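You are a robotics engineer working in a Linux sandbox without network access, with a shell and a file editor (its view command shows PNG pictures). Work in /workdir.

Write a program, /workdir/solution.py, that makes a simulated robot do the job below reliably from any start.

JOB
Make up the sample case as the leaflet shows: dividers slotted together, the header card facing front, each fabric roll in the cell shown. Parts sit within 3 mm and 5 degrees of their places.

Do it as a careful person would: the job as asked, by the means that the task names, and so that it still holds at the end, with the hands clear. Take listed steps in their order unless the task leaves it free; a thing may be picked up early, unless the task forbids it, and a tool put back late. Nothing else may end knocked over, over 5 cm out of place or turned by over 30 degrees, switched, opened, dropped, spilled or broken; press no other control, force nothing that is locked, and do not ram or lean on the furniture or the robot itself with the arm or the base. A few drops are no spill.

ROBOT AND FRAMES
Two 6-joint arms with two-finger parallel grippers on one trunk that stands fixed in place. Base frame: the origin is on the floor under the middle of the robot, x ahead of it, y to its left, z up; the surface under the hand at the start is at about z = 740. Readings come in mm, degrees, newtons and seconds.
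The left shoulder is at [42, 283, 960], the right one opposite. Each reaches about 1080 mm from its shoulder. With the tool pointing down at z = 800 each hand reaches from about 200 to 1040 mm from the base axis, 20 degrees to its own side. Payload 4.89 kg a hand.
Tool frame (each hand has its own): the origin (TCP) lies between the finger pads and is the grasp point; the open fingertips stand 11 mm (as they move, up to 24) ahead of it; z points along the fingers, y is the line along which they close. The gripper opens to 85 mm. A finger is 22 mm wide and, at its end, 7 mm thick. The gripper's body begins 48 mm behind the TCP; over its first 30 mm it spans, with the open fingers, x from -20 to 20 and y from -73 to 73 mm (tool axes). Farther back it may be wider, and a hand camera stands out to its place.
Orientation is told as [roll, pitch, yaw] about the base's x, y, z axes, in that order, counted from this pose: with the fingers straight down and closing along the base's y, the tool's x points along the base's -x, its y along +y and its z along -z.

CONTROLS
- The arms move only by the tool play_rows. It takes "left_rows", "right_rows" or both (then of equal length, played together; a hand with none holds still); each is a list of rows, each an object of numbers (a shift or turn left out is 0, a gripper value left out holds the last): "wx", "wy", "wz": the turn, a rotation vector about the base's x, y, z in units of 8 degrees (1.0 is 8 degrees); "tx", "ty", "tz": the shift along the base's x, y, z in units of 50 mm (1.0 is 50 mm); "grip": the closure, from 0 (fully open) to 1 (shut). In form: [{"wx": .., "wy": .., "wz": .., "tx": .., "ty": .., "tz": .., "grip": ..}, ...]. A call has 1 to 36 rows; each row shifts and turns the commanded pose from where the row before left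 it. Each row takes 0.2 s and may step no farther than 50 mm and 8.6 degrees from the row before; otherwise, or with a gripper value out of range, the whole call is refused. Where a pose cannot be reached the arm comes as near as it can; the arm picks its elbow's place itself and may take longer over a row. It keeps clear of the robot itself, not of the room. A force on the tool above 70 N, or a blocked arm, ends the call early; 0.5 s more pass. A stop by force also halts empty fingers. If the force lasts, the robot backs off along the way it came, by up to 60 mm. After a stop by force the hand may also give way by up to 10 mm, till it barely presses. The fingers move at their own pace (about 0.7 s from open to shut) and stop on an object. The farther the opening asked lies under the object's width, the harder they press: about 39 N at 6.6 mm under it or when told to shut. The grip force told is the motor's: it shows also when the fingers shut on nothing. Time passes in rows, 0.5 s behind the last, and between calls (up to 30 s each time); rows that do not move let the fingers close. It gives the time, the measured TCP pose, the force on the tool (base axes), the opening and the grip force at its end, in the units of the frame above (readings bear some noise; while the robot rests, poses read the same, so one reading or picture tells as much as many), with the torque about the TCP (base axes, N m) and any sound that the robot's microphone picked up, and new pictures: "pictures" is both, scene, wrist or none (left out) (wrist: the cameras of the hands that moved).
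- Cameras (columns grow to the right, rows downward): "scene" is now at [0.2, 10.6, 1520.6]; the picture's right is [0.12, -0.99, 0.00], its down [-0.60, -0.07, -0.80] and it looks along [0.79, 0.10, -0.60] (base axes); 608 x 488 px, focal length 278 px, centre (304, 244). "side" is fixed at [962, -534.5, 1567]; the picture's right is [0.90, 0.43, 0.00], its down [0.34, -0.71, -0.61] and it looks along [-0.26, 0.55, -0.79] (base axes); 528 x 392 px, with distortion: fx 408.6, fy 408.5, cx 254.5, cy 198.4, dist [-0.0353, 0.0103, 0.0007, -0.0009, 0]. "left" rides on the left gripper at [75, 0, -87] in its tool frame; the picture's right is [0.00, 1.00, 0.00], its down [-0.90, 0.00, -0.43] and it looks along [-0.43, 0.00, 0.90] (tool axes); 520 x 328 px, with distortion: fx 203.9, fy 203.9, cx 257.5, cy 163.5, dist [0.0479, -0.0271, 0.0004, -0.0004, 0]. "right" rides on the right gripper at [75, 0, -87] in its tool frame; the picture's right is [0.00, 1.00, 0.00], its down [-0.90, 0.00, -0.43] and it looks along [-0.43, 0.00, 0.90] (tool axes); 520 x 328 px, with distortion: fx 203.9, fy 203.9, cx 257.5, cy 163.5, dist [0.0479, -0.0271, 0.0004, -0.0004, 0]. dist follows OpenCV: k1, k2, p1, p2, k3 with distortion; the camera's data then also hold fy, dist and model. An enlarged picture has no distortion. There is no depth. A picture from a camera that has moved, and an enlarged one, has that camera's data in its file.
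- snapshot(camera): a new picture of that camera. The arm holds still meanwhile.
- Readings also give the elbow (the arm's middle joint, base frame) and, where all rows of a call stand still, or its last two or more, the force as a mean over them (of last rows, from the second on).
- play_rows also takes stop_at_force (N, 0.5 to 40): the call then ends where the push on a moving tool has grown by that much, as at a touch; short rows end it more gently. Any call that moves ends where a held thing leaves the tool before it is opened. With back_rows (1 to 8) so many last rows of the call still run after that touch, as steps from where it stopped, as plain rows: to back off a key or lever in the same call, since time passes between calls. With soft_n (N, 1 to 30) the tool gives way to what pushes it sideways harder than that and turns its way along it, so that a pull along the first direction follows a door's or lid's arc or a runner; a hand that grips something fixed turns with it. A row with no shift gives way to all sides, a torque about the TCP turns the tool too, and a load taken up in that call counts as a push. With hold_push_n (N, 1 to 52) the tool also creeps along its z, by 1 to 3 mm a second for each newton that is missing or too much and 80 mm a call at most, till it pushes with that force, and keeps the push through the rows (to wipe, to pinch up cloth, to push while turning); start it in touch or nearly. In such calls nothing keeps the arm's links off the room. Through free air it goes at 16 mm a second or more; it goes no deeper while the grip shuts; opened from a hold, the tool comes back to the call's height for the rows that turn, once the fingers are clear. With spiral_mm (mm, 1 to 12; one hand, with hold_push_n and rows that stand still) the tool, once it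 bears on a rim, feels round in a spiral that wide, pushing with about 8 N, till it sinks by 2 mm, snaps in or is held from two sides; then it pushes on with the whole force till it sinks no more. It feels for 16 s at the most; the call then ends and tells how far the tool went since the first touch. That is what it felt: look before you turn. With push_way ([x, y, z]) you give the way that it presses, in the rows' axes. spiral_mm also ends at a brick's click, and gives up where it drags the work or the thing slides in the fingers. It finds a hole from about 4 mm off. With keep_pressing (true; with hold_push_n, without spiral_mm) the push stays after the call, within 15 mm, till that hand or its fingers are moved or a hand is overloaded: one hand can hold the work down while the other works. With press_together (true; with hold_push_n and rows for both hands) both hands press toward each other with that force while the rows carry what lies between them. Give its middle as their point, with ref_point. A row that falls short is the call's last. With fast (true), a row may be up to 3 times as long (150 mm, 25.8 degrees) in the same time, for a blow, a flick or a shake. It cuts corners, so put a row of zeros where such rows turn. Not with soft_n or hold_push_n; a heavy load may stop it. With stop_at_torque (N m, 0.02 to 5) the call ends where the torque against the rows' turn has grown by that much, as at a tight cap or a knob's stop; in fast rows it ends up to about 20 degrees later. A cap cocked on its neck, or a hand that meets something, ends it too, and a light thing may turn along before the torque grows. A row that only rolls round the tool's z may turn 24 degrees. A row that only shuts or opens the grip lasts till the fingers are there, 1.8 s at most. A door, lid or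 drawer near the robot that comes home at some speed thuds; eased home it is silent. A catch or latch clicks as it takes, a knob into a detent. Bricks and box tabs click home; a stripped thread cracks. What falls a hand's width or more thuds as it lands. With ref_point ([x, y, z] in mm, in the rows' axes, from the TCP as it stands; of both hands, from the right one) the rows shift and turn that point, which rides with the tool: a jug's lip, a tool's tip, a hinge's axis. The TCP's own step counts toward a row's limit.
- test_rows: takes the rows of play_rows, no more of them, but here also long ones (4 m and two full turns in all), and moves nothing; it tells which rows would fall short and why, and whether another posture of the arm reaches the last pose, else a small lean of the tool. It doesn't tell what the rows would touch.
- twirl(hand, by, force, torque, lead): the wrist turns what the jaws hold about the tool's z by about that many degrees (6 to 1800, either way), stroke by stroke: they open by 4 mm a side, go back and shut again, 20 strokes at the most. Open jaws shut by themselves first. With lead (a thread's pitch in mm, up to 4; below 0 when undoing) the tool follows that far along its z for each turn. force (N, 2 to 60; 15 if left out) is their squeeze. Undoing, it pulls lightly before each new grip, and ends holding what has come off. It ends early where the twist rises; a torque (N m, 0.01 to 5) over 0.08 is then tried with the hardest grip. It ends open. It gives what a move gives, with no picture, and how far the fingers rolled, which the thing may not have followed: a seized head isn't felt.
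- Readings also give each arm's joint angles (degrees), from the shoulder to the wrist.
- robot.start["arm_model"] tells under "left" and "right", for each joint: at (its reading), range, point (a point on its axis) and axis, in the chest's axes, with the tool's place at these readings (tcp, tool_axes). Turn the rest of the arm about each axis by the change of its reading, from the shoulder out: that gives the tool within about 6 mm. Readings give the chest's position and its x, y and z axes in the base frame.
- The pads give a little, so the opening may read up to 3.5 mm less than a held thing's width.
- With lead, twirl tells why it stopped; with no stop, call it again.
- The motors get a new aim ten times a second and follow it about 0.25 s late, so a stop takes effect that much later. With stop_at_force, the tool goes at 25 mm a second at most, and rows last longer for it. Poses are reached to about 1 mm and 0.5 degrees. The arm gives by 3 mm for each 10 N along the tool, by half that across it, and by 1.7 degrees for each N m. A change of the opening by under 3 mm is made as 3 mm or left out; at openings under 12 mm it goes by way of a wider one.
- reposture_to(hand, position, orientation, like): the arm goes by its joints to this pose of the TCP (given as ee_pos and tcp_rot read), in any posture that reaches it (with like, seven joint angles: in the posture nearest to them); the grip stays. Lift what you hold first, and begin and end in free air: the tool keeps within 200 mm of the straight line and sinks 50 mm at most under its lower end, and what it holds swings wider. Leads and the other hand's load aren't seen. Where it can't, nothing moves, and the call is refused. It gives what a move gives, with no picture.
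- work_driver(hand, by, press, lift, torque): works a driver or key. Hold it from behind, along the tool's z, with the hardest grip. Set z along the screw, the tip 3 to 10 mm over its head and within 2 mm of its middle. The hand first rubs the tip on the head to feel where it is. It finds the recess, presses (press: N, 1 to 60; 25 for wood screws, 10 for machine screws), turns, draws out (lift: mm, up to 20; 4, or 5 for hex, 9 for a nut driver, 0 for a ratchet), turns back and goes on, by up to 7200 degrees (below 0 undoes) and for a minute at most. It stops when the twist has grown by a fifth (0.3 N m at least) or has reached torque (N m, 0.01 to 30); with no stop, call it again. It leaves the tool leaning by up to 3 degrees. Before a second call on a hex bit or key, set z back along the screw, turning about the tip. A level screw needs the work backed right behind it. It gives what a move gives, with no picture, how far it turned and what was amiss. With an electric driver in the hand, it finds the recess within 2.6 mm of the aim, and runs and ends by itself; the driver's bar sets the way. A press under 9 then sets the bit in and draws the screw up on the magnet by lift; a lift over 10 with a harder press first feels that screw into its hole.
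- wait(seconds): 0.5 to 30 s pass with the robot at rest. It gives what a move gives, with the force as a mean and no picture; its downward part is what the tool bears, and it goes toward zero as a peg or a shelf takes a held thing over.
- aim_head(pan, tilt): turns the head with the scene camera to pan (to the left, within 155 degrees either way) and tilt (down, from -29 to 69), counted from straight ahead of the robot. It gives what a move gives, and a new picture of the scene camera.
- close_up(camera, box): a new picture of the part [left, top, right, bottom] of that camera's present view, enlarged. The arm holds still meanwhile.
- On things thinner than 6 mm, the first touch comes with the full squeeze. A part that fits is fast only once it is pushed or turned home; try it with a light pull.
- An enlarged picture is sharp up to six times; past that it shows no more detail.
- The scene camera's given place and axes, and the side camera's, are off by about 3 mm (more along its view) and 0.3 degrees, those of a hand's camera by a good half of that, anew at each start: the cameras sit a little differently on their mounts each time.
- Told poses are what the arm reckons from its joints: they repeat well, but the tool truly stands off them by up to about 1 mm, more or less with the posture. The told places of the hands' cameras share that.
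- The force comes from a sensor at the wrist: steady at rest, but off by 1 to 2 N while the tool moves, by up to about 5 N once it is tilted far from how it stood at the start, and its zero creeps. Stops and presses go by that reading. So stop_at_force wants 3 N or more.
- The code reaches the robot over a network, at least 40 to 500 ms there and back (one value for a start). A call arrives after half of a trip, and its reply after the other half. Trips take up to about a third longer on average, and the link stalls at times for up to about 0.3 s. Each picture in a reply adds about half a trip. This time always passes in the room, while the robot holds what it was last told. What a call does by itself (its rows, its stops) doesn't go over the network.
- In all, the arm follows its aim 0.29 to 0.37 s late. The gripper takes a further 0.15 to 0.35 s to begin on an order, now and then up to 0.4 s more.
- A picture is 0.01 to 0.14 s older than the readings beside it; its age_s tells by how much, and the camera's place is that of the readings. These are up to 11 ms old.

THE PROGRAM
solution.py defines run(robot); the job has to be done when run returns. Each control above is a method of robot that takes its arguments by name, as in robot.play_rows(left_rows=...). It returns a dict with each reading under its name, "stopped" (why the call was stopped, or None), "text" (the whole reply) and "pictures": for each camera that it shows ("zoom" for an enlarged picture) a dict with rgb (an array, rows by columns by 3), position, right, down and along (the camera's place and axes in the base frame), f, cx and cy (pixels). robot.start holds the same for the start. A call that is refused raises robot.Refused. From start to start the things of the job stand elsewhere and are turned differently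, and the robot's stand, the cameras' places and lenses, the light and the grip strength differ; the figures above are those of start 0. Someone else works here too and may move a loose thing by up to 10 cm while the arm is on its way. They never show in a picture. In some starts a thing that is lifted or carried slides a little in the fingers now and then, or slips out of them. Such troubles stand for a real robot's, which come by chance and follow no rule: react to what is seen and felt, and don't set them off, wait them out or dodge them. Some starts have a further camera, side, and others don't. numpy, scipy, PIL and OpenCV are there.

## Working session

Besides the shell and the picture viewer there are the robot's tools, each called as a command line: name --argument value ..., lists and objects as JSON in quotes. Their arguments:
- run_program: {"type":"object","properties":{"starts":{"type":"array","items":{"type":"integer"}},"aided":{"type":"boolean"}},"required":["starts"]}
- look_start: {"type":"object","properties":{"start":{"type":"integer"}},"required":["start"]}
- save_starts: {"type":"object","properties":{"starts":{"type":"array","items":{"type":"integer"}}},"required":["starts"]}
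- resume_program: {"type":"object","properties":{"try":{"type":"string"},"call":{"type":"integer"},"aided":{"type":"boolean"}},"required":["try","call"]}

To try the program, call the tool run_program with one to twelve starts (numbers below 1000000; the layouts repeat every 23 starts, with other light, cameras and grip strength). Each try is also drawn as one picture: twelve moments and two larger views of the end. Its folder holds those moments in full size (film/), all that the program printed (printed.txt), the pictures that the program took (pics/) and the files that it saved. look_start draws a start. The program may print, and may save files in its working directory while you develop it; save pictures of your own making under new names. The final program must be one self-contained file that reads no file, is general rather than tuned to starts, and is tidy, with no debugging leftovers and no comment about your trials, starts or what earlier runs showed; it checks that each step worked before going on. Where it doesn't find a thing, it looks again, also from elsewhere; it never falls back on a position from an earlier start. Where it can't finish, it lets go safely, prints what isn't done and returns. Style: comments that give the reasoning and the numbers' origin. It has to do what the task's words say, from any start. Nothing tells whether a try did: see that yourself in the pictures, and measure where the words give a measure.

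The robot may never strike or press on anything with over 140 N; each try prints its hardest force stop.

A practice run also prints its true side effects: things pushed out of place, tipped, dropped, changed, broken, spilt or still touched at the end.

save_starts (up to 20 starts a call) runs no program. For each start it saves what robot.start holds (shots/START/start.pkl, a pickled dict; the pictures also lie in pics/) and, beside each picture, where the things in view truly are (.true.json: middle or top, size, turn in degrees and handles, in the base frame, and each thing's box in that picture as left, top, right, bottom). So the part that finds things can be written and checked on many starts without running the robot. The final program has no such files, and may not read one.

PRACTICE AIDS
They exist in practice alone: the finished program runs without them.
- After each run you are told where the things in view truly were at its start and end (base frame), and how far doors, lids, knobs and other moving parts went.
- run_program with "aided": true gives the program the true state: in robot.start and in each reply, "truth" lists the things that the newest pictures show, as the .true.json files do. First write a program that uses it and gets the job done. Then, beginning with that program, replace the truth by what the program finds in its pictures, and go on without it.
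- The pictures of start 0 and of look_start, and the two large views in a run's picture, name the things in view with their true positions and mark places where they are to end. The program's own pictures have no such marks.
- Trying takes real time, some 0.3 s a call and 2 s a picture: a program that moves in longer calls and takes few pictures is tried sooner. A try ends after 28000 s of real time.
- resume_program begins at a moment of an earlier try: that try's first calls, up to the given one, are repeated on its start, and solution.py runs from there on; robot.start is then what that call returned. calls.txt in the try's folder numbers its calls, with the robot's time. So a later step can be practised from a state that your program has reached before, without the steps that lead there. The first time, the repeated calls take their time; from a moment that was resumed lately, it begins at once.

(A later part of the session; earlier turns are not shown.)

```bash
cd /workdir; cat src/10_head.py src/20_view.py src/50_arm.py
```

```text
"""Make up the sample case as its leaflet shows.

The leaflet's order is kept: the two long dividers, then the header card and the
two cross dividers, then the nine fabric rolls.  The left hand first draws the
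case round and into the reach of both arms and then does the flat parts; the
right hand does the rolls.  Everything is found afresh in pictures, by fitting
the edges of its known shape, right before it is touched, and looked at again
afterwards.  Lengths are in mm, angles in degrees, forces in N.
"""
import collections
import functools
import itertools

import cv2
import numpy as np
from scipy import ndimage
from scipy.optimize import least_squares, linear_sum_assignment
from scipy.spatial.transform import Rotation

UP = np.array([0.0, 0.0, 1.0])
TABLE = 740.0                      # the top's height, as the task gives it

# The case, measured in enlarged pictures.  Its own x runs from the name plate
# (front) to the card's slot (back), its y to the left; z is the base frame's.
FLOOR, RIM, LIP = TABLE + 7.0, TABLE + 47.5, TABLE + 59.0
CASE_X, CASE_Y = 85.0, 86.0        # half the outer length and width
INNER_FRONT, INNER_BACK, INNER_Y = -74.0, 64.0, 75.0
SLOT_FRONT, CARD_X, SLOT_BACK, SLOT_Y = 75.0, 77.0, 79.0, 61.0
LONG_X = (18.5, -28.5)             # the grooves of the long dividers
CROSS_Y = (25.5, -25.5)            # and of the cross dividers
MOUTH, GROOVE_DEPTH = 6.4, 5.0     # a groove flares to this width at the rim
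CELL_X, CELL_Y = (42.0, -5.0, -52.0), (51.0, 0.0, -51.0)

# The slotted block that the flat parts come in.  Its own x runs across the
# slots toward the card, whose print faces the dividers.
BLOCK_X, BLOCK_Y, BLOCK_TOP, SLOT_FLOOR = 100.0, 50.0, TABLE + 20.0, TABLE + 8.0
THICK = 3.0                        # every flat part
SIZE = {'long': (159.0, 40.0), 'cross': (147.0, 40.0), 'card': (120.0, 125.0)}
PART_NAMES = {'long': 'a long divider', 'cross': 'a cross divider', 'card': 'the header card'}
RACKED = (('long', -80.0), ('long', -40.0), ('cross', 0.0), ('cross', 40.0), ('card', 80.0))
CARD_LEAN = -6.0                   # the card's top hangs over by its play in the slot

ROLL_R, ROLL_H = 20.0, 70.0
BAND, BAND_R = (26.6, 43.4), 20.5  # the paper band's edges, from a roll's end, and its radius

# The leaflet is an A3 sheet on a leaning stand.  DISCS are the middles of the
# nine discs of its plan "from above", row by row from the card's end.
SHEET, SHEET_LEAN, DISC_R = (420.0, 297.0), 30.0, 12.0
DISCS = np.array([(135.0 + 31.0 * j, 62.0 + 28.7 * i) for i in (1, 0, -1) for j in (-1, 0, 1)])


class Trouble(Exception):
    """A step did not work out."""


# ---------------------------------------------------------------- geometry

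def turn(axis, degrees):
    c, s = np.cos(np.radians(degrees)), np.sin(np.radians(degrees))
    return np.array({'x': [[1, 0, 0], [0, c, -s], [0, s, c]], 'y': [[c, 0, s], [0, 1, 0], [-s, 0, c]],
                     'z': [[c, -s, 0], [s, c, 0], [0, 0, 1]]}[axis])


def wrap(degrees, period=360.0):
    return (degrees + period / 2) % period - period / 2


def unit(v):
    return v / np.maximum(np.linalg.norm(v, axis=-1, keepdims=True), 1e-9)


def heading(v):
    return float(np.degrees(np.arctan2(v[1], v[0])))


def way(degrees):
    return turn('z', degrees)[:, 0]


def origin_of(pose):
    """A thing on the table has the pose (x, y, yaw).  A fourth number, if
    given, is how much higher than expected a camera sees it."""
    return np.array([pose[0], pose[1], pose[3] if len(pose) > 3 else 0.0])


def placed(pose, points):
    """A thing's own points, in the base frame."""
    return np.asarray(points, float) @ turn('z', pose[2]).T + origin_of(pose)


def within(pose, points):
    """The inverse of placed."""
    return (np.asarray(points, float) - origin_of(pose)) @ turn('z', pose[2])


class Box:
    """An oriented box, for lines of sight and for clearances."""

    def __init__(self, low, high, origin=(0.0, 0.0, 0.0), axes=np.eye(3)):
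        low, high = np.minimum(low, high).astype(float), np.maximum(low, high).astype(float)
        self.axes, self.half = axes, (high - low) / 2
        self.middle = np.asarray(origin, float) + axes @ ((high + low) / 2)

    @classmethod
    def at(cls, pose, low, high):
        return cls(low, high, origin_of(pose), turn('z', pose[2]))

    def distance(self, points):
        d = np.abs((points - self.middle) @ self.axes) - self.half
        return np.linalg.norm(np.maximum(d, 0), axis=-1) + np.minimum(d.max(-1), 0)

    def hides(self, eye, points, margin):
        start = (eye - self.middle) @ self.axes
        ray = (points - eye) @ self.axes + 1e-9
        a, b = (-self.half - margin - start) / ray, (self.half + margin - start) / ray
        enter, leave = np.minimum(a, b).max(-1), np.maximum(a, b).min(-1)
        return (enter < leave) & (enter < 1) & (leave > 0)

    def skin(self, step):
        ticks = [np.linspace(-h, h, int(2 * h / step) + 2) for h in self.half]
        p = np.stack(np.meshgrid(*ticks), -1).reshape(-1, 3)
        return p[(np.abs(p) > self.half - 1e-6).any(1)] @ self.axes.T + self.middle


class Roll:
    """A fabric roll, for lines of sight and for clearances."""

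    def __init__(self, middle, axis=UP):
        self.middle, self.axis = np.asarray(middle, float), axis
        self.top = self.middle + ROLL_H / 2 * axis
        self.tilt = float(np.degrees(np.arccos(np.clip(axis[2], -1, 1))))

    @classmethod
    def standing(cls, xy, foot=TABLE):
        return cls((xy[0], xy[1], foot + ROLL_H / 2))

    def split(self, vectors):
        along = vectors @ self.axis
        return along, vectors - np.multiply.outer(along, self.axis)

    def distance(self, points):
        along, across = self.split(points - self.middle)
        d = np.stack([np.linalg.norm(across, axis=-1) - ROLL_R, np.abs(along) - ROLL_H / 2], -1)
        return np.linalg.norm(np.maximum(d, 0), axis=-1) + np.minimum(d.max(-1), 0)

    def hides(self, eye, points, margin):
        (start, start_across), (ray, ray_across) = self.split(eye - self.middle), self.split(points - eye)
        a, b = (-ROLL_H / 2 - margin - start) / (ray + 1e-9), (ROLL_H / 2 + margin - start) / (ray + 1e-9)
        enter, leave = np.maximum(np.minimum(a, b), 0), np.minimum(np.maximum(a, b), 1)
        t = np.clip(-ray_across @ start_across / ((ray_across ** 2).sum(-1) + 1e-9), enter, leave)
        return (enter < leave) & (np.linalg.norm(start_across + t[..., None] * ray_across, axis=-1) < ROLL_R + margin)

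    def skin(self, step):
        across = np.linalg.svd(self.axis[None])[2][1:]
        angles = np.arange(0.0, 2 * np.pi, step / ROLL_R)
        ring = ROLL_R * np.column_stack([np.cos(angles), np.sin(angles)]) @ across
        heights = np.linspace(-ROLL_H / 2, ROLL_H / 2, int(ROLL_H / step) + 2)
        return (self.middle + ring + heights[:, None, None] * self.axis).reshape(-1, 3)


def fingertip(gap):
    """How far the tips stand ahead of the TCP: they swing on 57.5 mm links,
    from 11 mm when open to 24 mm when shut."""
    return float(np.sqrt(57.5 ** 2 - (gap / 2 - 5.5) ** 2) - 33.0)


def hand_boxes(gap, origin=(0.0, 0.0, 0.0), axes=np.eye(3)):
    """The gripper's outline, measured in one hand's pictures of the other."""
    y, tip, elbow = gap / 2, fingertip(gap), 62.0 + 0.13 * gap
    finger = [((-11, y, tip - 38), (11, y + 7, tip)),                       # pad
              ((-7, y + 7, tip - 40), (7, y + 12.5, tip - 6)),              # its backing
              ((-14, y, tip - 58), (14, y + 29, tip - 39)),                 # knuckle
              ((-18, min(y, 12), -85), (18, y + 14, tip - 56)),             # inner link
              ((-10, y + 14, tip - 72), (10, (y + 29 + elbow) / 2, tip - 58)),
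              ((-10, y + 14, -95), (10, elbow, tip - 72))]                  # outer link
    parts = finger + [((a[0], -a[1], a[2]), (b[0], -b[1], b[2])) for a, b in finger]
    parts += [((-20, -42, -95), (20, 42, -48)), ((-38, -38, -240), (38, 38, -92)),
              ((-58, -20, -122), (-35, 20, -80)), ((38, -10, -126), (70, 10, -100)),
              ((68, -14, -116), (97, 14, -80))]                             # camera
    return [Box(a, b, origin, axes) for a, b in parts]


# ---------------------------------------------------------------- pictures

GREY = 90.0                        # the mat's level in a picture of middling brightness


def tint_distance(a, b):
    """How unlike two colours are, however brightly each is lit."""
    ratios = np.log(a + 12.0) - np.log(b + 12.0)
    return np.linalg.norm(ratios - ratios.mean(-1, keepdims=True), axis=-1)


class View:
    """A picture with its camera.  `mount` corrects the camera's told place
    (three shifts in mm, three turns in degrees, along its own axes), and
    `blockers` are things that are known to stand in the line of sight."""

    def __init__(self, picture, mount=np.zeros(6), blockers=(), mat=None):
        self.rgb = np.asarray(picture['rgb'], np.float32)
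        self.height, self.width = self.rgb.shape[:2]
        self.told_eye = np.array(picture['position'], float)
        self.told_axes = np.array([picture[k] for k in ('right', 'down', 'along')], float)
        self.f = np.array([picture['f'], picture.get('fy', picture['f'])], float)
        self.centre = np.array([picture['cx'], picture['cy']], float) - 0.5
        self.dist = picture.get('dist')
        self.blockers, self.mat = list(blockers), mat
        self.remount(mount)

    def remount(self, mount):
        self.eye = self.told_eye + mount[:3] @ self.told_axes
        self.axes = Rotation.from_rotvec(mount[3:], degrees=True).as_matrix() @ self.told_axes

    def project(self, points):
        d = (np.asarray(points, float) - self.eye) @ self.axes.T
        xy = d[..., :2] / np.maximum(d[..., 2:], 1.0)
        if self.dist is not None:
            k1, k2, p1, p2, k3 = self.dist
            x, y = xy[..., 0], xy[..., 1]
            r2 = np.minimum(x * x + y * y, 2.5)     # the lens model ends at the picture's corner
            g = 1 + r2 * (k1 + r2 * (k2 + r2 * k3))
            xy = np.stack([x * g + 2 * p1 * x * y + p2 * (r2 + 2 * x * x),
                           y * g + p1 * (r2 + 2 * y * y) + 2 * p2 * x * y], -1)
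        return xy * self.f + self.centre

    def mm_per_pixel(self, points):
        return (np.asarray(points, float) - self.eye) @ self.axes[2] / self.f[0]

    def shows(self, points, border=2.0, margin=2.0):
        points = np.asarray(points, float)
        flat = points.reshape(-1, 3)
        px = self.project(flat)
        seen = (px > border).all(1) & (px < [self.width - 1 - border, self.height - 1 - border]).all(1)
        for thing in self.blockers:
            seen[seen] = ~thing.hides(self.eye, flat[seen], margin)
        return seen.reshape(points.shape[:-1])

    def pixels(self, px, image=None):
        image = self.rgb if image is None else image
        grid = np.clip(px, -9, 9999).reshape(len(px), -1, 2).astype(np.float32)
        values = cv2.remap(image, grid, None, cv2.INTER_LINEAR, borderMode=cv2.BORDER_REPLICATE)
        return values.reshape(px.shape[:-1] + image.shape[2:])

    def colours(self, points):
        return self.pixels(self.project(points))

    def mat_colour(self):
        """The commonest colour on the table is the grey mat's: it shows the
        camera's colour cast and brightness."""
        image, seen = Plan((800.0, 0.0), 350.0, 5.0).draw(self, TABLE)
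        pixels = image[seen & (tint_distance(image, np.zeros(3)) < 0.22)]
        return np.median(pixels, 0) if len(pixels) > 30 else np.full(3, GREY)

    def balanced(self, rgb):
        """Colours as a camera would show them that sees the mat as GREY."""
        self.mat = self.mat_colour() if self.mat is None else self.mat
        return rgb / self.mat * GREY

    def silhouette(self, things):
        mask = np.zeros((self.height, self.width), np.uint8)
        for thing in things:
            corners = np.round(16 * self.project(thing.skin(12.0)).clip(-3000, 3000)).astype(np.int32)
            cv2.fillConvexPoly(mask, cv2.convexHull(corners), 1, shift=4)
        return mask > 0


class Plan:
    """A square of the table's plan, onto which pictures are redrawn at a given
    height: what lies at that height then shows in its true shape and place."""

    def __init__(self, middle, half, step):
        self.step = step
        ticks = np.arange(-half, half + step / 2, step)
        self.xy = np.stack(np.meshgrid(middle[0] + ticks, middle[1] + ticks), -1)

    def at(self, z):
        return np.dstack([self.xy, np.full(self.xy.shape[:2], z)])

    def draw(self, view, z):
        points = self.at(z)
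        coarser = self.step / max(float(view.mm_per_pixel(points[len(points) // 2, len(points) // 2])), 0.05)
        image = cv2.GaussianBlur(view.rgb, (0, 0), float(np.clip(0.4 * coarser, 0.3, 4.0)))
        return view.pixels(view.project(points), image), view.shows(points)

    def slopes(self, view, z):
        """The direction in which the red channel rises (wood and card are
        brighter in it than the mat), with strong edges counting no more than
        fair ones."""
        image, seen = self.draw(view, z)
        red = np.log(image[..., 0] + 20)
        g = np.dstack([cv2.Sobel(red, cv2.CV_32F, 1, 0), cv2.Sobel(red, cv2.CV_32F, 0, 1)]) / 8
        g /= np.sqrt((g ** 2).sum(-1, keepdims=True) + 0.05 ** 2)
        return g * seen[..., None]

    def peaks(self, score, count, apart):
        """Row and column of the best local maxima, the best first."""
        tops = np.argwhere(score == ndimage.maximum_filter(score, int(apart / self.step) | 1))
        return tops[np.argsort(-score[tops[:, 0], tops[:, 1]])[:count]]


def stamp(offsets, values):
    """A correlation kernel that holds `values` at these offsets (in pixels)."""
    n = int(np.abs(offsets).max()) + 2
    kernel = np.zeros((2 * n + 1, 2 * n + 1), np.float32)
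    low = np.floor(offsets + n).astype(int)
    for corner in ((0, 0), (0, 1), (1, 0), (1, 1)):
        share = np.prod(1 - np.abs(offsets + n - low - corner), axis=1)
        np.add.at(kernel, (low[:, 1] + corner[1], low[:, 0] + corner[0]), share * values)
    return kernel


def correlate(image, kernel):
    return cv2.filter2D(np.ascontiguousarray(image, np.float32), -1, kernel, borderType=cv2.BORDER_CONSTANT)


class Edges:
    """Short pieces of a thing's edges: each has a point, the edge's direction
    and the direction across it toward the brighter (or the thing's own) side."""

    def __init__(self, points=np.zeros((0, 3)), along=np.zeros((0, 3)), inward=np.zeros((0, 3))):
        self.points, self.along, self.inward = points, along, inward

    @classmethod
    def line(cls, a, b, inward, step=4.0):
        a, b = np.array(a, float), np.array(b, float)
        n = max(1, int(round(np.linalg.norm(b - a) / step)))
        points = a + (np.arange(n)[:, None] + 0.5) / n * (b - a)
        return cls(points, np.tile(unit(b - a), (n, 1)), np.tile(np.array(inward, float), (n, 1)))
< truncated lines 329-354 >
...s.points[:, 2])
    slopes = [plan.slopes(view, z) for z in levels]
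    scores = []
    for yaw in yaws:
        turned, score = edges.at((0.0, 0.0, yaw)), 0.0
        for z, g in zip(levels, slopes):
            part = turned[edges.points[:, 2] == z]
            for k in (0, 1):
                score = score + correlate(g[..., k], stamp(part.points[:, :2] / step, part.inward[:, k]))
        scores.append(score / len(edges))
    best, which = np.max(scores, 0), np.argmax(scores, 0)
    best[np.abs(plan.xy - middle[:2]).max(-1) > half] = -1
    return [np.append(plan.xy[i, j], yaws[which[i, j]]) for i, j in plan.peaks(best, count, 16.0)]


def rising_red(profiles):
    """How clearly each profile steps up in red toward its inward end."""
    red = profiles[..., 0]
    return np.gradient(red, axis=1) / (red.max(1, keepdims=True) + 20)


def trace(view, edges, reach, response=rising_red, width=1.5, floor=0.01):
    """Look across each edge piece, up to `reach` mm either way, for the real
    edge.  Gives the pixels found, the normals there, which pieces were in view
    and which of them showed an edge."""
    px = view.project(edges.points)
    tangent = view.project(edges.points + 0.5 * width * edges.along) - px
    normal = unit(tangent) @ np.array([[0.0, 1.0], [-1.0, 0.0]])
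    normal *= np.where(((view.project(edges.points + 0.5 * edges.inward) - px) * normal).sum(1) < 0, -1, 1)[:, None]
    span = np.maximum(reach / np.maximum(view.mm_per_pixel(edges.points), 0.02), 1.5)
    n = int(np.ceil(np.percentile(span, 90))) + 3
    t = np.arange(-n, n + 0.25, 0.5)
    grid = (px[:, None, None] + t[None, :, None, None] * normal[:, None, None]
            + np.linspace(-2, 2, 5)[None, None, :, None] * tangent[:, None, None])
    profiles = ndimage.gaussian_filter1d(view.pixels(grid).mean(2), 1.6, axis=1, mode='nearest')
    r = 2 * response(profiles)
    crest = np.zeros(r.shape, bool)
    crest[:, 1:-1] = (r[:, 1:-1] >= r[:, :-2]) & (r[:, 1:-1] > r[:, 2:])
    near = 1 - 0.5 * (t / span[:, None]) ** 2       # of two like edges, the nearer one
    k = np.clip(np.argmax(np.where(crest & (np.abs(t) <= span[:, None]), r * near, -1), 1), 1, len(t) - 2)
    i = np.arange(len(k))
    a, b, c = r[i, k - 1], r[i, k], r[i, k + 1]
    offset = t[k] + 0.25 * (a - c) / np.minimum(a - 2 * b + c, -1e-9)
    seen = view.shows(edges.points, border=4.0)
    found = seen & crest[i, k] & (np.abs(t[k]) <= span) & (b > floor)
    return px + np.where(found, offset, 0.0)[:, None] * normal, normal, seen, found


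class Fit:
    """Moves a model's parameters until its edges lie on those of the picture.
    `spread` is how far each may stray from its guess where the picture does not
    tell.  `support` is the share of the edges in view that were then found in
    their place, and `error` is each parameter's standard error.  A blurred camera
    makes bright faces swell, so that is fitted too, in pixels.  With a list of
    views, the model gives a list of edges."""

    def __init__(self, view, model, guess, spread, reaches=(4.0, 2.5, 1.5), response=rising_red):
        guess, spread = np.append(guess, 0.0), np.append(spread, 0.5 if response is rising_red else 0.001)
        best = guess

        def shown(x):
            return zip(view, model(x[:-1])) if isinstance(view, list) else [(view, model(x[:-1]))]

        for reach in reaches:
            traces = [(*trace(v, edges, reach, response), v.mm_per_pixel(edges.points)) for v, edges in shown(best)]
            px, normal, seen, found, mm = map(np.concatenate, zip(*traces))
            weight = found * mm / np.maximum(0.1 * reach, 0.4 * mm)

            def misses(x):
                drawn = np.vstack([v.project(edges.points) for v, edges in shown(x)])
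                return (((drawn - px) * normal).sum(1) - x[-1]) * weight

            def cost(x):
                m = misses(x)
                return np.append(np.sign(m) * np.sqrt(np.log1p(m * m)), (x - guess) / spread)

            best = least_squares(cost, best, method='lm', x_scale=spread, max_nfev=150).x
        self.value, self.pixels, self.normals = best[:-1], px + best[-1] * normal, normal
        self.swell = best[-1]
        self.seen, self.good = seen, found & (np.abs(misses(best)) < 2.5)
        self.support = self.good.sum() / max(seen.sum(), 1)
        slope = np.array([(misses(best + 0.01 * d) - misses(best))[self.good] / 0.01 for d in np.eye(len(best))])
        self.error = np.sqrt(np.diag(np.linalg.inv(slope @ slope.T + np.diag(spread ** -2.0))))[:-1]


# ---------------------------------------------------------------- the arms

# From robot.start['arm_model']: the first joints' axes, upper arm plus forearm,
# how far the wrist stands beside them, and the last two links.
SHOULDER = {'left': np.array([60.0, 420.0, 960.0]), 'right': np.array([60.0, -420.0, 960.0])}
ARM_LENGTH, WRIST_ASIDE, WRIST_LINK, TOOL_LENGTH = 817.0, 134.0, 100.0, 242.0
WRIST_RANGE = 165.0                # the last joint turns 175 degrees either way
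# Here neither arm stands between the head and the table.
PARKED = {'left': (430.0, 480.0, 1060.0), 'right': (430.0, -520.0, 1060.0)}


def tool_pose(position, yaw, lean=0.0):
    """A hand's pose is x, y, z, roll, pitch, yaw as the robot tells them.  With
    a lean the fingers point forward along `yaw`, and still close level."""
    return np.array([*position, 0.0, -lean, yaw])


def tool_axes(pose):
    return turn('z', pose[5]) @ turn('y', pose[4]) @ turn('x', pose[3]) @ np.diag([-1.0, 1.0, -1.0])


def shifted(pose, shift):
    return pose + np.append(shift, np.zeros(3))


def pitched(pose, point, degrees):
    """The pose, turned about the level line through `point` along which the fingers close."""
    spin = turn('z', pose[5]) @ turn('y', degrees) @ turn('z', -pose[5])
    return np.append(point + spin @ (pose[:3] - point), pose[3:] + (0.0, degrees, 0.0))


def arm_plane(side, wrist):
    """The heading (in radians) of the upright plane in which an arm bends."""
    aside = np.arcsin(WRIST_ASIDE / np.maximum(np.hypot(wrist[..., 0], wrist[..., 1]), WRIST_ASIDE))
    return np.arctan2(wrist[..., 1], wrist[..., 0]) + (aside if side == 'left' else -aside)


def slack(side, positions, pointing=-UP):
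    """How much of the arm's length is to spare with the TCP at these places."""
    wrist = positions - TOOL_LENGTH * pointing - SHOULDER[side]
    plane = arm_plane(side, wrist)
    normal = np.stack([-np.sin(plane), np.cos(plane), 0 * plane], -1)
    end = wrist - WRIST_LINK * unit(np.cross(pointing, normal))
    return ARM_LENGTH - np.sqrt((end ** 2).sum(-1) - (end * normal).sum(-1) ** 2)


def reaches(side, pose, spare=5.0):
    pointing = tool_axes(pose)[:, 2]
    plane = np.degrees(arm_plane(side, pose[:3] - TOOL_LENGTH * pointing - SHOULDER[side]))
    return slack(side, pose[:3], pointing) >= spare and abs(pose[5] - plane) <= WRIST_RANGE


def drawn_in(side, pose, spare=3.0):
    """The pose, drawn toward the shoulder as far as is needed to reach it."""
    for _ in range(3):
        missing = max(spare - slack(side, pose[:3], tool_axes(pose)[:, 2]), 0.0)
        pose = shifted(pose, missing * unit((SHOULDER[side] - pose[:3]) * (1, 1, 0)))
    return pose


def between(a, b, step, degrees=8.0):
    """Evenly spaced poses after a, up to b."""
    roll, pitch, yaw = np.abs(b - a)[3:]           # at a steep pitch, roll and yaw add up
    n = int(max(np.linalg.norm((b - a)[:3]) / step, np.hypot(roll + yaw, pitch) / degrees)) + 1
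    return [a + (b - a) * k / n for k in range(1, n + 1)]


@functools.lru_cache(None)
def hand_skin(gap, step):
    points = np.vstack([box.skin(step) for box in hand_boxes(gap)])
    return points[points[:, 2] > -135]             # the rest stays above everything


def clearance(pose, points, things, edge=0.0):
    """The least distance from points that ride with the tool to these things and to
    the table, which begins at `edge`."""
    points = points @ tool_axes(pose).T + pose[:3]
    points = points[points[:, 2] < points[:, 2].min() + 170]
    table = np.maximum(points[:, 2] - TABLE, edge - points[:, 0]).min()
    return min([table] + [thing.distance(points).min() for thing in things])


def zoom(robot, camera, whole, point, radius):
    """An enlarged picture round a point; `whole` is the camera's present view."""
    size = np.array([whole.width, whole.height], float)
    ring = whole.project(point + radius * np.vstack([whole.axes[:2], -whole.axes[:2]]))
    half = size * np.clip((np.ptp(ring, axis=0) / size).max() / 2, 1 / 12, 0.5)
    low = np.clip((ring.min(0) + ring.max(0)) / 2 - half, 0, size - 2 * half)
    return robot.close_up(camera=camera, box=[float(v) for v in (*low, *(low + 2 * half))])['pictures']['zoom']


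class Arm:
    def __init__(self, robot, side):
        self.robot, self.side = robot, side
        self.read(robot.start)
        self.aim = self.pose.copy()                # the commanded pose, which the rows start from
        self.mount = np.zeros(6)
        self.calibrated = False
        self.held = 0.0                            # the width of what the fingers hold
        self.load = np.zeros((0, 3))               # and its outline, in the tool's frame
        self.released = None                       # where it last let go of something, or lost it
        self.lens = robot.start['pictures'][side]
        self.mat = View(self.lens).mat_colour()
        self.camera = {k: (np.array(self.lens[k]) - (self.pose[:3] if k == 'position' else 0)) @ tool_axes(self.pose)
                       for k in ('position', 'right', 'down', 'along')}

    def read(self, reply):
        def reading(name):
            return np.array(reply[f'{self.side}_{name}'], float)

        self.t, self.text = reply['t'], reply['text']
        self.pose = np.append(reading('ee_pos'), reading('tcp_rot'))
        joints = reading('joint angles')
        # The first and the last joint tell which full turn the yaw is in.
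        rough = (joints[6] - joints[0]) * (1 if self.side == 'left' else -1)
        self.pose[5] = rough + wrap(self.pose[5] - rough)
        self.gap, self.force, self.torque = float(reading('finger_gap')), reading('ft_force'), reading('wrist_torque')

    def play(self, poses, gap=None, **options):
        """One row for each pose.  Gives why the robot stopped early, if it did."""
        for first in range(0, len(poses), 36):
            rows = []
            for pose in poses[first:first + 36]:
                spin = Rotation.from_matrix(tool_axes(pose) @ tool_axes(self.aim).T).as_rotvec(degrees=True)
                row = dict(zip(('tx', 'ty', 'tz', 'wx', 'wy', 'wz'), [*(pose - self.aim)[:3] / 50, *spin / 8]))
                if gap is not None:
                    row['grip'] = 1 - gap / 85
                rows.append({k: float(v) for k, v in row.items()})
                self.aim = pose
            reply = self.robot.play_rows(**{f'{self.side}_rows': rows}, **options)
            self.read(reply)
            if reply['stopped']:
                self.aim = self.pose.copy()
            if gap is None and self.held and (self.gap < self.held / 2 or 'left the tool' in (reply['stopped'] or '')):
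                say('DROP', self.side, self.pose, 'from', self.taken, reply['t'] - self.taken_at, reply['stopped'], reply.get('sound'))
                self.open(self.gap + 16)
                raise Trouble(f'the {self.side} hand lost what it held')
            if reply['stopped']:
                return reply['stopped']
        if np.linalg.norm((self.aim - self.pose)[:3]) > 4:         # the joints may still be catching up
            self.read(self.robot.wait(seconds=0.5))
        self.short = np.linalg.norm((self.aim - self.pose)[:3])
        # The joints stick, so the tool may rest this far from its aim, but no farther.
        play = np.array([1.0, 1.0, 1.0, 0.6, 0.6, 0.6])
        self.aim = self.pose + np.clip(self.aim - self.pose, -play, play)
        return None

    def move(self, *goals, step=40.0, gap=None):
        """Through free air, by way of these poses."""
        corners = [self.aim] + list(goals)
        poses = [drawn_in(self.side, p) for a, b in zip(corners, corners[1:]) for p in between(a, b, step)]
        stopped = self.play(poses, gap)
        if stopped or self.short > 8:
            say('SHORT', self.side, self.pose, poses[-1], self.text[-500:])
            raise Trouble(f'the {self.side} hand did not get there: {stopped or "it fell short"}')

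    def settle(self, goal):
        """The joints stick within a millimetre of their aim, so aim past the goal
        by what is still missing."""
        for _ in range(4):
            miss = goal - self.pose
            if np.abs(miss[:2]).max() < 0.35 and np.abs(miss[3:]).max() < 0.3:
                break
            self.move(self.aim + miss * (1, 1, 0, 1, 1, 1))

    def feel_to(self, goal, force=5.0, step=4.0):
        """Slowly to `goal`, ending at a touch.  Gives how far above it the tool then is."""
        self.play(between(self.aim, goal, step), stop_at_force=force)
        return float(self.pose[2] - goal[2])

    def feel(self, shift, force=5.0, step=4.0):
        return self.feel_to(shifted(self.aim, shift), force, step)

    def open(self, gap):
        self.held, self.released = 0.0, self.pose[:3] if self.held else self.released
        self.play([self.aim], gap)

    def close(self, thing, width, opening, rise=0.0):
        """Takes hold of a thing this wide, or else opens again.  One that is met at a
        slant has to `rise` before it lies flat between the pads."""
        load = (thing.skin(10.0) - self.pose[:3]) @ tool_axes(self.pose)
        self.play([self.aim], 0.0)
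        if rise:
            say('slant', self.gap, self.force)
            self.play(between(self.aim, shifted(self.aim, rise * UP), 6.0), 0.0)
            say('slant', self.gap, self.force)
        if abs(self.gap - width) > 1.5 + 0.05 * width:
            gap = self.gap
            self.open(opening)
            raise Trouble(f'the {self.side} fingers closed to {gap:.0f} mm, not {width:.0f}')
        self.held, self.load = width, load
        self.taken, self.taken_at = self.pose[:3], self.t

    def predicted_view(self):
        axes = tool_axes(self.pose)
        return View({**self.lens, **{k: axes @ v + (self.pose[:3] if k == 'position' else 0)
                                     for k, v in self.camera.items()}})

    def look(self, point=None, radius=None, blockers=()):
        """The hand camera's picture: enlarged round a point, or else whole."""
        if point is None:
            picture = self.robot.snapshot(camera=self.side)['pictures'][self.side]
        else:
            picture = zoom(self.robot, self.side, self.predicted_view(), point, radius)
        return View(picture, self.mount, self.outline() + list(blockers), self.mat)

    def outline(self):
        """What of the hand can be in its own camera's way."""
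        return hand_boxes(self.gap, self.pose[:3], tool_axes(self.pose))[:-2]
```

```bash
cd /workdir; cat src/60_plan.py src/65_grips.py
```

```text
# ---------------------------------------------------------------- planning

# Where the flat parts go in the case: kind, x, y, and the hand's yaw against the
# case's.  The hand's camera then looks along the part, from the right or the front.
SEATS = (('long', LONG_X[0], 0.0, 90.0), ('long', LONG_X[1], 0.0, 90.0),
         ('card', CARD_X, 0.0, 90.0),
         ('cross', CELL_X[1], CROSS_Y[0], 0.0), ('cross', CELL_X[1], CROSS_Y[1], 0.0))
# The slot that each is taken from.  The card leaves the block before the cross
# dividers, as it stands where the gripper has to be for them.
TAKEN_FROM = (0, 1, 4, 3, 2)
PART_DEPTH = 16.0                  # of the fingertips under a flat part's top
CARD_TILT = -25.0                  # a lean toward the left shoulder adds 50 mm of reach

# The cells, numbered like DISCS, are filled away from the card and from the left.
# A hand that leans in from the front right then has no roll under it.
CELLS = np.array([(x, y, 0.0) for x in CELL_X for y in CELL_Y])
FILL_ORDER = (0, 1, 3, 2, 4, 6, 5, 7, 8)
ROLL_DEPTH = 15.0                  # of the fingertips under a roll's top
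LEANS = (28.0, 34.0, 14.0, 0.0)    # more would bring the camera down onto other rolls
# A fallen roll takes other leans too.  Held crosswise it can only be laid down again.
CROSSWISE = 90.0
ALL_LEANS = LEANS + (45.0, -14.0, -28.0, -45.0)
PICK_GAP, RELEASE_GAP = 52.0, 46.0
# There is room for the fingers in the corners of a cell.
CELL_YAWS = (40.0, 45.0, 50.0, -40.0, -45.0, -50.0, 135.0, -135.0)

# The middles of the front and side walls, and the hand's yaw to pinch each.
WALLS = ((-79.5, 0.0, 90.0), (CELL_X[1], 80.5, 0.0), (CELL_X[1], -80.5, 0.0))
WALL_GAP = 30.0
NEVER = 1e6                        # the cost of a way that is barred


def tip_pose(tip, yaw, lean, gap):
    """The hand's pose that has the fingertips at `tip`."""
    pose = tool_pose(tip, yaw, lean)
    return shifted(pose, -fingertip(gap) * tool_axes(pose)[:, 2])


def part_grip(kind, top, yaw):
    """The hand's pose on a flat part whose top's middle is `top`.  A cross divider is
    taken 6 mm past its middle: its near end then lies beyond the camera, like a
    long one's, and shows as a sharp edge."""
    past = 6.0 * way(yaw) if kind == 'cross' else 0.0
    return tip_pose(top + past - PART_DEPTH * UP, yaw, CARD_TILT if kind == 'card' else 0.0, THICK)


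def seat_edges(seat):
    """The edges of a flat part's top when it is in place, in the case's frame."""
    kind, x, y, yaw = seat
    return top_edges(kind, 0.0, FLOOR + SIZE[kind][1]).at((x, y, yaw - 90))


def seat_box(case, seat):
    kind, x, y, yaw = seat
    length, height = SIZE[kind]
    return Box((-length / 2, -THICK / 2, FLOOR), (length / 2, THICK / 2, FLOOR + height),
               placed(case, (x, y, 0.0)), turn('z', case[2] + yaw))


def roll_grip(top, yaw, lean):
    """The hand's pose on a standing roll whose top's middle is `top`."""
    if lean == CROSSWISE:
        return tip_pose(top - ROLL_H / 2 * UP + 7.0 * way(yaw), yaw, lean, 2 * ROLL_R)
    return tip_pose(top - ROLL_DEPTH * UP - 1.5 * way(yaw), yaw, lean, 2 * ROLL_R)


def roomiest(side, poses, gap, things, enough=8.0):
    """Of these poses, the one in reach with most room round the hand on its way
    down, and that room.  The first with `enough` room will do."""
    best = (-99.0, None)
    for pose in poses:
        if reaches(side, shifted(pose, 40 * UP), 4.0):
            near = [thing for thing in things if thing.distance(pose[:3]) < 190]
            room = min(clearance(shifted(pose, up * UP), hand_skin(gap, 4.0), near) for up in (0, 40))
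            if room > best[0] + 0.5:
                best = (room, pose)
            if room >= enough:
                break
    return best


def free_grips(side, roll, lean):
    """Grips on a roll with which the hand leans so once the roll is upright.  One
    that stands can be taken from all sides, best from the shoulder's.  One that has
    fallen is taken across its width with the fingers closing level."""
    outward, top = heading(roll.middle - SHOULDER[side]), roll.middle + ROLL_H / 2 * UP
    if not roll.tilt:
        return [roll_grip(top, outward + 10.0 * k, lean) for k in sorted(range(-12, 13), key=abs)]
    grips = [pitched(roll_grip(top, outward + wrap(heading(sign * end.axis) - outward), lean), end.middle, sign * end.tilt)
             for end in (roll, Roll(roll.middle, -roll.axis)) for sign in (1, -1)]
    # At a greater lean the wrist would come down among the things on the table.
    return [grip for grip in grips if abs(grip[4]) <= 52]


def block_pull(block, slots):
    """How far the block has to come along its own x to bring these parts in reach."""
    for pull in np.arange(0.0, 250.0, 5.0):
        if all(reaches('left', part_grip(RACKED[slot][0], placed(block, racked_top(slot) + (-pull, 0.0, 35.0)),
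                                         block[2] + 90), 8.0) for slot in slots):
            return pull
    raise Trouble('the block is out of reach')


def case_slack(xy, yaw):
    """The least slack of either arm in the work on a case that stands so: it is
    least above the parts and the cells at the back."""
    poses = [('left', part_grip(kind, np.array([x, y, LIP + SIZE[kind][1] + 10]), turned))
             for kind, x, y, turned in SEATS]
    poses += [('right', roll_grip(cell + (FLOOR + 2 * ROLL_H + 10) * UP, 40.0, LEANS[0])) for cell in CELLS[:3]]
    ground = np.concatenate([xy, 0 * xy[..., :1]], -1)
    return np.min([slack(side, ground + placed((0, 0, yaw), pose[:3]), turn('z', yaw) @ tool_axes(pose)[:, 2])
                   for side, pose in poses], 0)


def rectangle_distance(points, low, high):
    middle, half = (np.array(high) + low) / 2, (np.array(high) - low) / 2
    d = np.abs(points - middle) - half
    return np.hypot(*np.maximum(d, 0).T).T + np.minimum(d.max(-1), 0)


def outline(pose, low, high):
    """Points, 12 mm apart, along the sides of a rectangle in a thing's plan."""
    corners = np.array([low, (low[0], high[1]), high, (high[0], low[1]), low], float)
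    sides = [np.linspace(a, b, int(np.linalg.norm(b - a) / 12) + 1, endpoint=False)
             for a, b in zip(corners, corners[1:])]
    return np.vstack(sides) @ turn('z', pose[2])[:2, :2].T + pose[:2]


def wall_grip(case, wall, lean):
    return tip_pose(placed(case, (*wall[:2], RIM - PART_DEPTH)), case[2] + wall[2], lean, CASE_Y - INNER_Y)


def drag_room(xy, yaw, marks, wall=(0.0, 0.0)):
    """How far each of `marks` (points in the plan) is from a case at xy and yaw,
    or from the finger that stands outside this wall of it."""
    local = (marks - xy[..., None, :]) @ turn('z', yaw)[:2, :2]
    return np.minimum(rectangle_distance(local, (-CASE_X, -CASE_Y), (CASE_X, CASE_Y)),
                      np.linalg.norm(local - 1.2 * np.array(wall[:2]), axis=-1) - 12)


def way_costs(toll, start):
    """The cost of the cheapest way over a lattice from `start` to each cell.  A step
    costs its length and the toll of the cell that it leads to."""
    lengths = np.linalg.norm(np.indices((3,) * toll.ndim) - 1, axis=0)
    cost, before = np.full(toll.shape, NEVER), None
    cost[start] = 0.0
    while before is None or (cost < before - 0.01).any():
        before = cost
        cost = np.minimum(cost, ndimage.grey_erosion(cost, structure=-lengths, mode='nearest') + toll)
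    return cost


def way_to(goal, cost):
    """The cells of the cheapest way to `goal`."""
    cells, steps = [np.array(goal)], np.argwhere(np.ones((3,) * cost.ndim)) - 1
    while cost[tuple(cells[-1])] > 0:
        around = np.clip(cells[-1] + steps, 0, np.array(cost.shape) - 1)
        around = around[cost[tuple(around.T)] < cost[tuple(cells[-1])]]
        cells.append(around[np.argmin(cost[tuple(around.T)] + np.linalg.norm(around - cells[-1], axis=1))])
    return cells[::-1]


def case_routes(case, fixed, rolls, edge, side, lean):
    """Ways for an arm to drag the case to where it faces the robot within both arms'
    reach, the cheapest first, each as (wall, poses of the case).  It has to keep off
    the points `fixed` and behind the table's front edge; rolls are only costly
    to run into, as they can be set aside.  The search runs over a lattice of
    poses, 8 mm by 8 mm by 6 degrees (which moves a wall's middle by 8 mm too),
    and a step costs more the closer it comes to something."""
    ticks = 8.0 * np.arange(-25, 26)
    xy = np.stack(np.meshgrid(case[0] + ticks, case[1] + ticks, indexing='ij'), -1)
    span = 36 if abs(wrap(case[2])) > 45 else 10
    yaws = wrap(case[2]) + 6.0 * np.arange(-span, span + 1)
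    start, routes = (span, 25, 25), []
    askew = np.abs(wrap(yaws) - 5)[:, None, None]
    ready = np.array([case_slack(xy, yaw) >= 12 for yaw in yaws]) & (askew <= 25)
    inside = np.array([xy[..., 0] - np.abs(way(yaw)[:2]) @ (CASE_X, CASE_Y) - edge + 10 for yaw in yaws])
    for wall in WALLS:
        grips = [wall_grip((0.0, 0.0, yaw), wall, lean) for yaw in yaws]
        spare = np.array([slack(side, np.dstack([xy, 0 * xy[..., 0]]) + grip[:3], tool_axes(grip)[:, 2])
                          for grip in grips])
        if spare[start] < 8:
            continue
        free = np.minimum(inside, [drag_room(xy, yaw, fixed, wall).min(-1) for yaw in yaws])
        room = np.minimum(free, [drag_room(xy, yaw, rolls, wall).min(-1, initial=99) - ROLL_R for yaw in yaws])
        toll = np.where((free >= min(free[start], 6)) & (spare >= 3), (np.clip(22 - room, 0, 22) / 6) ** 2, NEVER)
        cost = way_costs(toll, start)
        # Of the goals, those are better that stand square and have room all round.
        total = np.where(ready & (free > 10), cost + 0.3 * np.clip(35 - room, 0, 35) + 0.1 * askew, NEVER)
        for goal in np.argwhere((total == ndimage.minimum_filter(total, 5)) & (total < NEVER)):
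            poses = [(*xy[i, j], yaws[k]) for k, i, j in way_to(goal, cost)]
            routes.append((total[tuple(goal)], wall, np.array(poses)))
    return [route[1:] for route in sorted(routes, key=lambda route: route[0])]


# ---------------------------------------------------------------- grips on a flat part that has fallen

# The hand's pose in the part's own frame, the width between the fingers, and their opening before.
Grip = collections.namedtuple('Grip', 'pose width opening')
# The hands pass a part to each other here: over the table, above the card, in easy reach of both.
MEETING = np.array([700.0, 0.0, 960.0])
MEETING_PLAY = 30.0                # how much wider than the part the taking hand opens


def usual_grips(kind):
    """A divider is the same from both sides, the card is not."""
    return [Grip(part_grip(kind, SIZE[kind][1] / 2 * UP, yaw), THICK, 22.0)
            for yaw in ((0.0,) if kind == 'card' else (0.0, 180.0))]


def other_grips(kind):
    """Grips by the faces, all round a part, and on a divider also by its two long
    edges.  The card would buckle if it were taken so."""
    x, z = np.array(SIZE[kind]) / 2
    grips = []
    for (depth, opening), lean, edge, yaw in itertools.product(((14.0, 22.0), (7.0, 12.0)), (0.0, 25.0, -25.0),
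                                                               (0.0, 90.0, 180.0, 270.0), (0.0, 180.0)):
        along, out = (z, x) if edge % 180 else (x, z)
        for place in (0.0, 0.4, -0.4, 0.8, -0.8)[:5 if along > 30 else 1]:
            pose = tip_pose((place * along, 0.0, out - depth), yaw, lean, THICK)
            grips.append(Grip(pitched(pose, np.zeros(3), edge), THICK, opening))
    for place, face, yaw in itertools.product((0.0, 0.5, -0.5, 0.9, -0.9), (1, -1), (0.0, 180.0)):
        pose = np.array([place * x, face * (THICK / 2 + fingertip(2 * z)), 0.0, -90.0 * face, yaw, 0.0])
        grips += [Grip(pose, 2 * z, 2 * z + 9)] if kind != 'card' else []
    return grips


def hand_pose(side, part, grip, back=0.0):
    """A hand's pose for a grip on a part, or `back` mm before it."""
    axes = part.axes @ tool_axes(grip.pose)
    position = part.middle + part.axes @ grip.pose[:3] - back * axes[:, 2]
    roll, pitch, yaw = Rotation.from_matrix(axes * (-1, 1, -1)).as_euler('xyz', degrees=True)
    outward = heading(position - SHOULDER[side])
    return np.array([*position, roll, pitch, outward + wrap(yaw - outward)])


def handy(side, pose):
    """Whether an arm reaches a pose with its last joint 25 degrees from its stop.  At
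    a lean of over 55 degrees the wrist would come down among the things on the table."""
    x, y, z = tool_axes(pose).T
    aside = way(np.degrees(arm_plane(side, pose[:3] - TOOL_LENGTH * z - SHOULDER[side])) + 90)
    return z[2] < -0.57 and abs(heading((aside @ y, aside @ x))) < 150 and reaches(side, pose, 3.0)


def slanted(part, grip, degrees):
    """A part as it would be in line with fingers that meet its edge at this slant."""
    axes = part.axes @ tool_axes(grip.pose)
    pivot = part.middle + part.axes @ grip.pose[:3] + (fingertip(THICK) - 7) * axes[:, 2]
    spin = Rotation.from_rotvec(degrees * axes[:, 0], degrees=True).as_matrix()
    return Box(-part.half, part.half, pivot + spin @ (part.middle - pivot), spin @ part.axes)


def grip_room(side, part, grip, things, edge):
    """The room round a hand that comes down beside a part, moves in and closes on it."""
    if not handy(side, hand_pose(side, part, grip)):
        return -99.0
    poses = [hand_pose(side, part, grip, back) for back in (0.0, 20.0, 40.0)]
    poses.append(shifted(poses[-1], 40 * UP))
    near = [thing for thing in things if thing.distance(poses[0][:3]) < 190]
    room = 99.0 if handy(side, poses[-1]) else -99.0
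    for pose, gap in [(pose, grip.opening) for pose in poses] + [(poses[0], grip.width)]:
        room = min(room, clearance(pose, hand_skin(gap, 5.0), near, edge)) if room > 0 else room
    return room


def meeting(kind, left, right):
    """How to hold a part so that both hands can have these grips on it, each leaning
    in from its own side; None if they can't.  Hands nearer in line would touch at
    the wrists, and hands that faced each other would stretch the wrists straight."""
    pointing = np.array([tool_axes(grip.pose)[:, 2] for grip in (left, right)])
    if abs(pointing[0] @ pointing[1]) > 0.45:                  # 63 to 117 degrees
        return None
    axes = Rotation.align_vectors([(0, -1, -1), (0, 1, -1)], pointing)[0].as_matrix()
    part = plate(kind, MEETING - axes @ (left.pose + right.pose)[:3] / 2, axes)
    for backs in ((0.0, 0.0), (40.0, 0.0), (0.0, 40.0)):
        a, b = hand_pose('left', part, left, backs[0]), hand_pose('right', part, right, backs[1])
        other = hand_boxes(right.width + MEETING_PLAY, b[:3], tool_axes(b))
        if not (handy('left', a) and handy('right', b)
                and clearance(a, hand_skin(left.width + MEETING_PLAY, 10.0), other) > 25):
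            return None
    return part


def plan_retrieval(kind, part, things, edge):
    """The grips, as (side, grip), by which a fallen part gets into the left hand's
    usual grip, and the slant of the first.  A card that lies flat can only be met at a
    slant.  Room round the first grip counts most, then few changes of hand and little lean."""
    usual, others, ways = usual_grips(kind), other_grips(kind), []
    firsts = ([('left', grip, 0) for grip in usual] + [('right', grip, 1) for grip in usual + others]
              + [('left', grip, 2) for grip in others])
    for (side, grip, changes), slant in itertools.product(firsts, (0, 20, -20, 38, -38) if kind == 'card' else (0,)):
        grip, met = grip._replace(opening=grip.opening + 0.3 * abs(slant)), slanted(part, grip, slant)
        room = grip_room(side, met, grip, things, edge) if grip.opening > 21 + 0.3 * abs(slant) or not slant else 0
        if room > 1:
            lean = (met.axes @ tool_axes(grip.pose))[2, 2]
            ways.append((changes + 2 * lean + abs(slant) / 10 - 2 * min(room, 3.0), side, grip, changes, slant))
    for _, side, first, changes, slant in sorted(ways, key=lambda way: way[0]):
        if changes == 0:
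            return [(side, first)], slant
        for middle, last in itertools.product([first] if changes == 1 else others, usual):
            if meeting(kind, last, middle) and (changes == 1 or meeting(kind, first, middle)):
                return [('left', first), ('right', middle), ('left', last)][2 - changes:], slant
    return None


def divider_slide(kind, part, things, edge):
    """The places through which to slide a divider that lies flat, till the fingers
    have room round it.  It follows them 10 mm late."""
    skin = part.skin(10.0)
    for far, degrees in itertools.product((15.0, 30.0, 45.0), range(0, 360, 30)):
        shifts = np.outer(np.arange(5.0, far + 16, 5.0), way(degrees))
        if (all(thing.distance(skin + shifts[:, None]).min() > min(thing.distance(skin).min(), 0) - 1 for thing in things)
                and plan_retrieval(kind, plate(kind, part.middle + far * way(degrees), part.axes), things, edge)):
            return part.middle + shifts
    raise Trouble('there is no room for the fingers round a fallen divider')


def card_slide(part, things, edge):
    """The places through which to slide the card, when it lies flat, till it stands
    35 mm over the table's front edge.  Its corners are 87 mm from its middle."""
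    places = Plan(part.middle, 480.0, 8.0).at(TABLE + 10)
    room = np.min([thing.distance(places) for thing in things], 0)
    allowed = (slack('left', places + 50 * UP) > 0) & (np.abs(places[..., 1]) < 520)
    cost = way_costs(np.where(allowed, (np.clip(100 - room, 0, None) / 10) ** 2, NEVER), (60, 60))
    # Nearer to the shoulder, the wrist would not bend far enough for the grip.
    cost_there = np.where((np.abs(places[..., 0] - edge - 20) < 5) & (slack('left', places) < 375), cost, NEVER)
    goal = np.unravel_index(cost_there.argmin(), cost.shape)
    if not 0 < cost_there[goal] < NEVER:
        raise Trouble('there is no room for the fingers round the fallen card')
    route = [places[i, j] for i, j in way_to(goal, cost)]
    # It will tip off anything that it lies on, and has to be looked at again then.
    return route if part.middle[2] < TABLE + 7 else route[:14]
```

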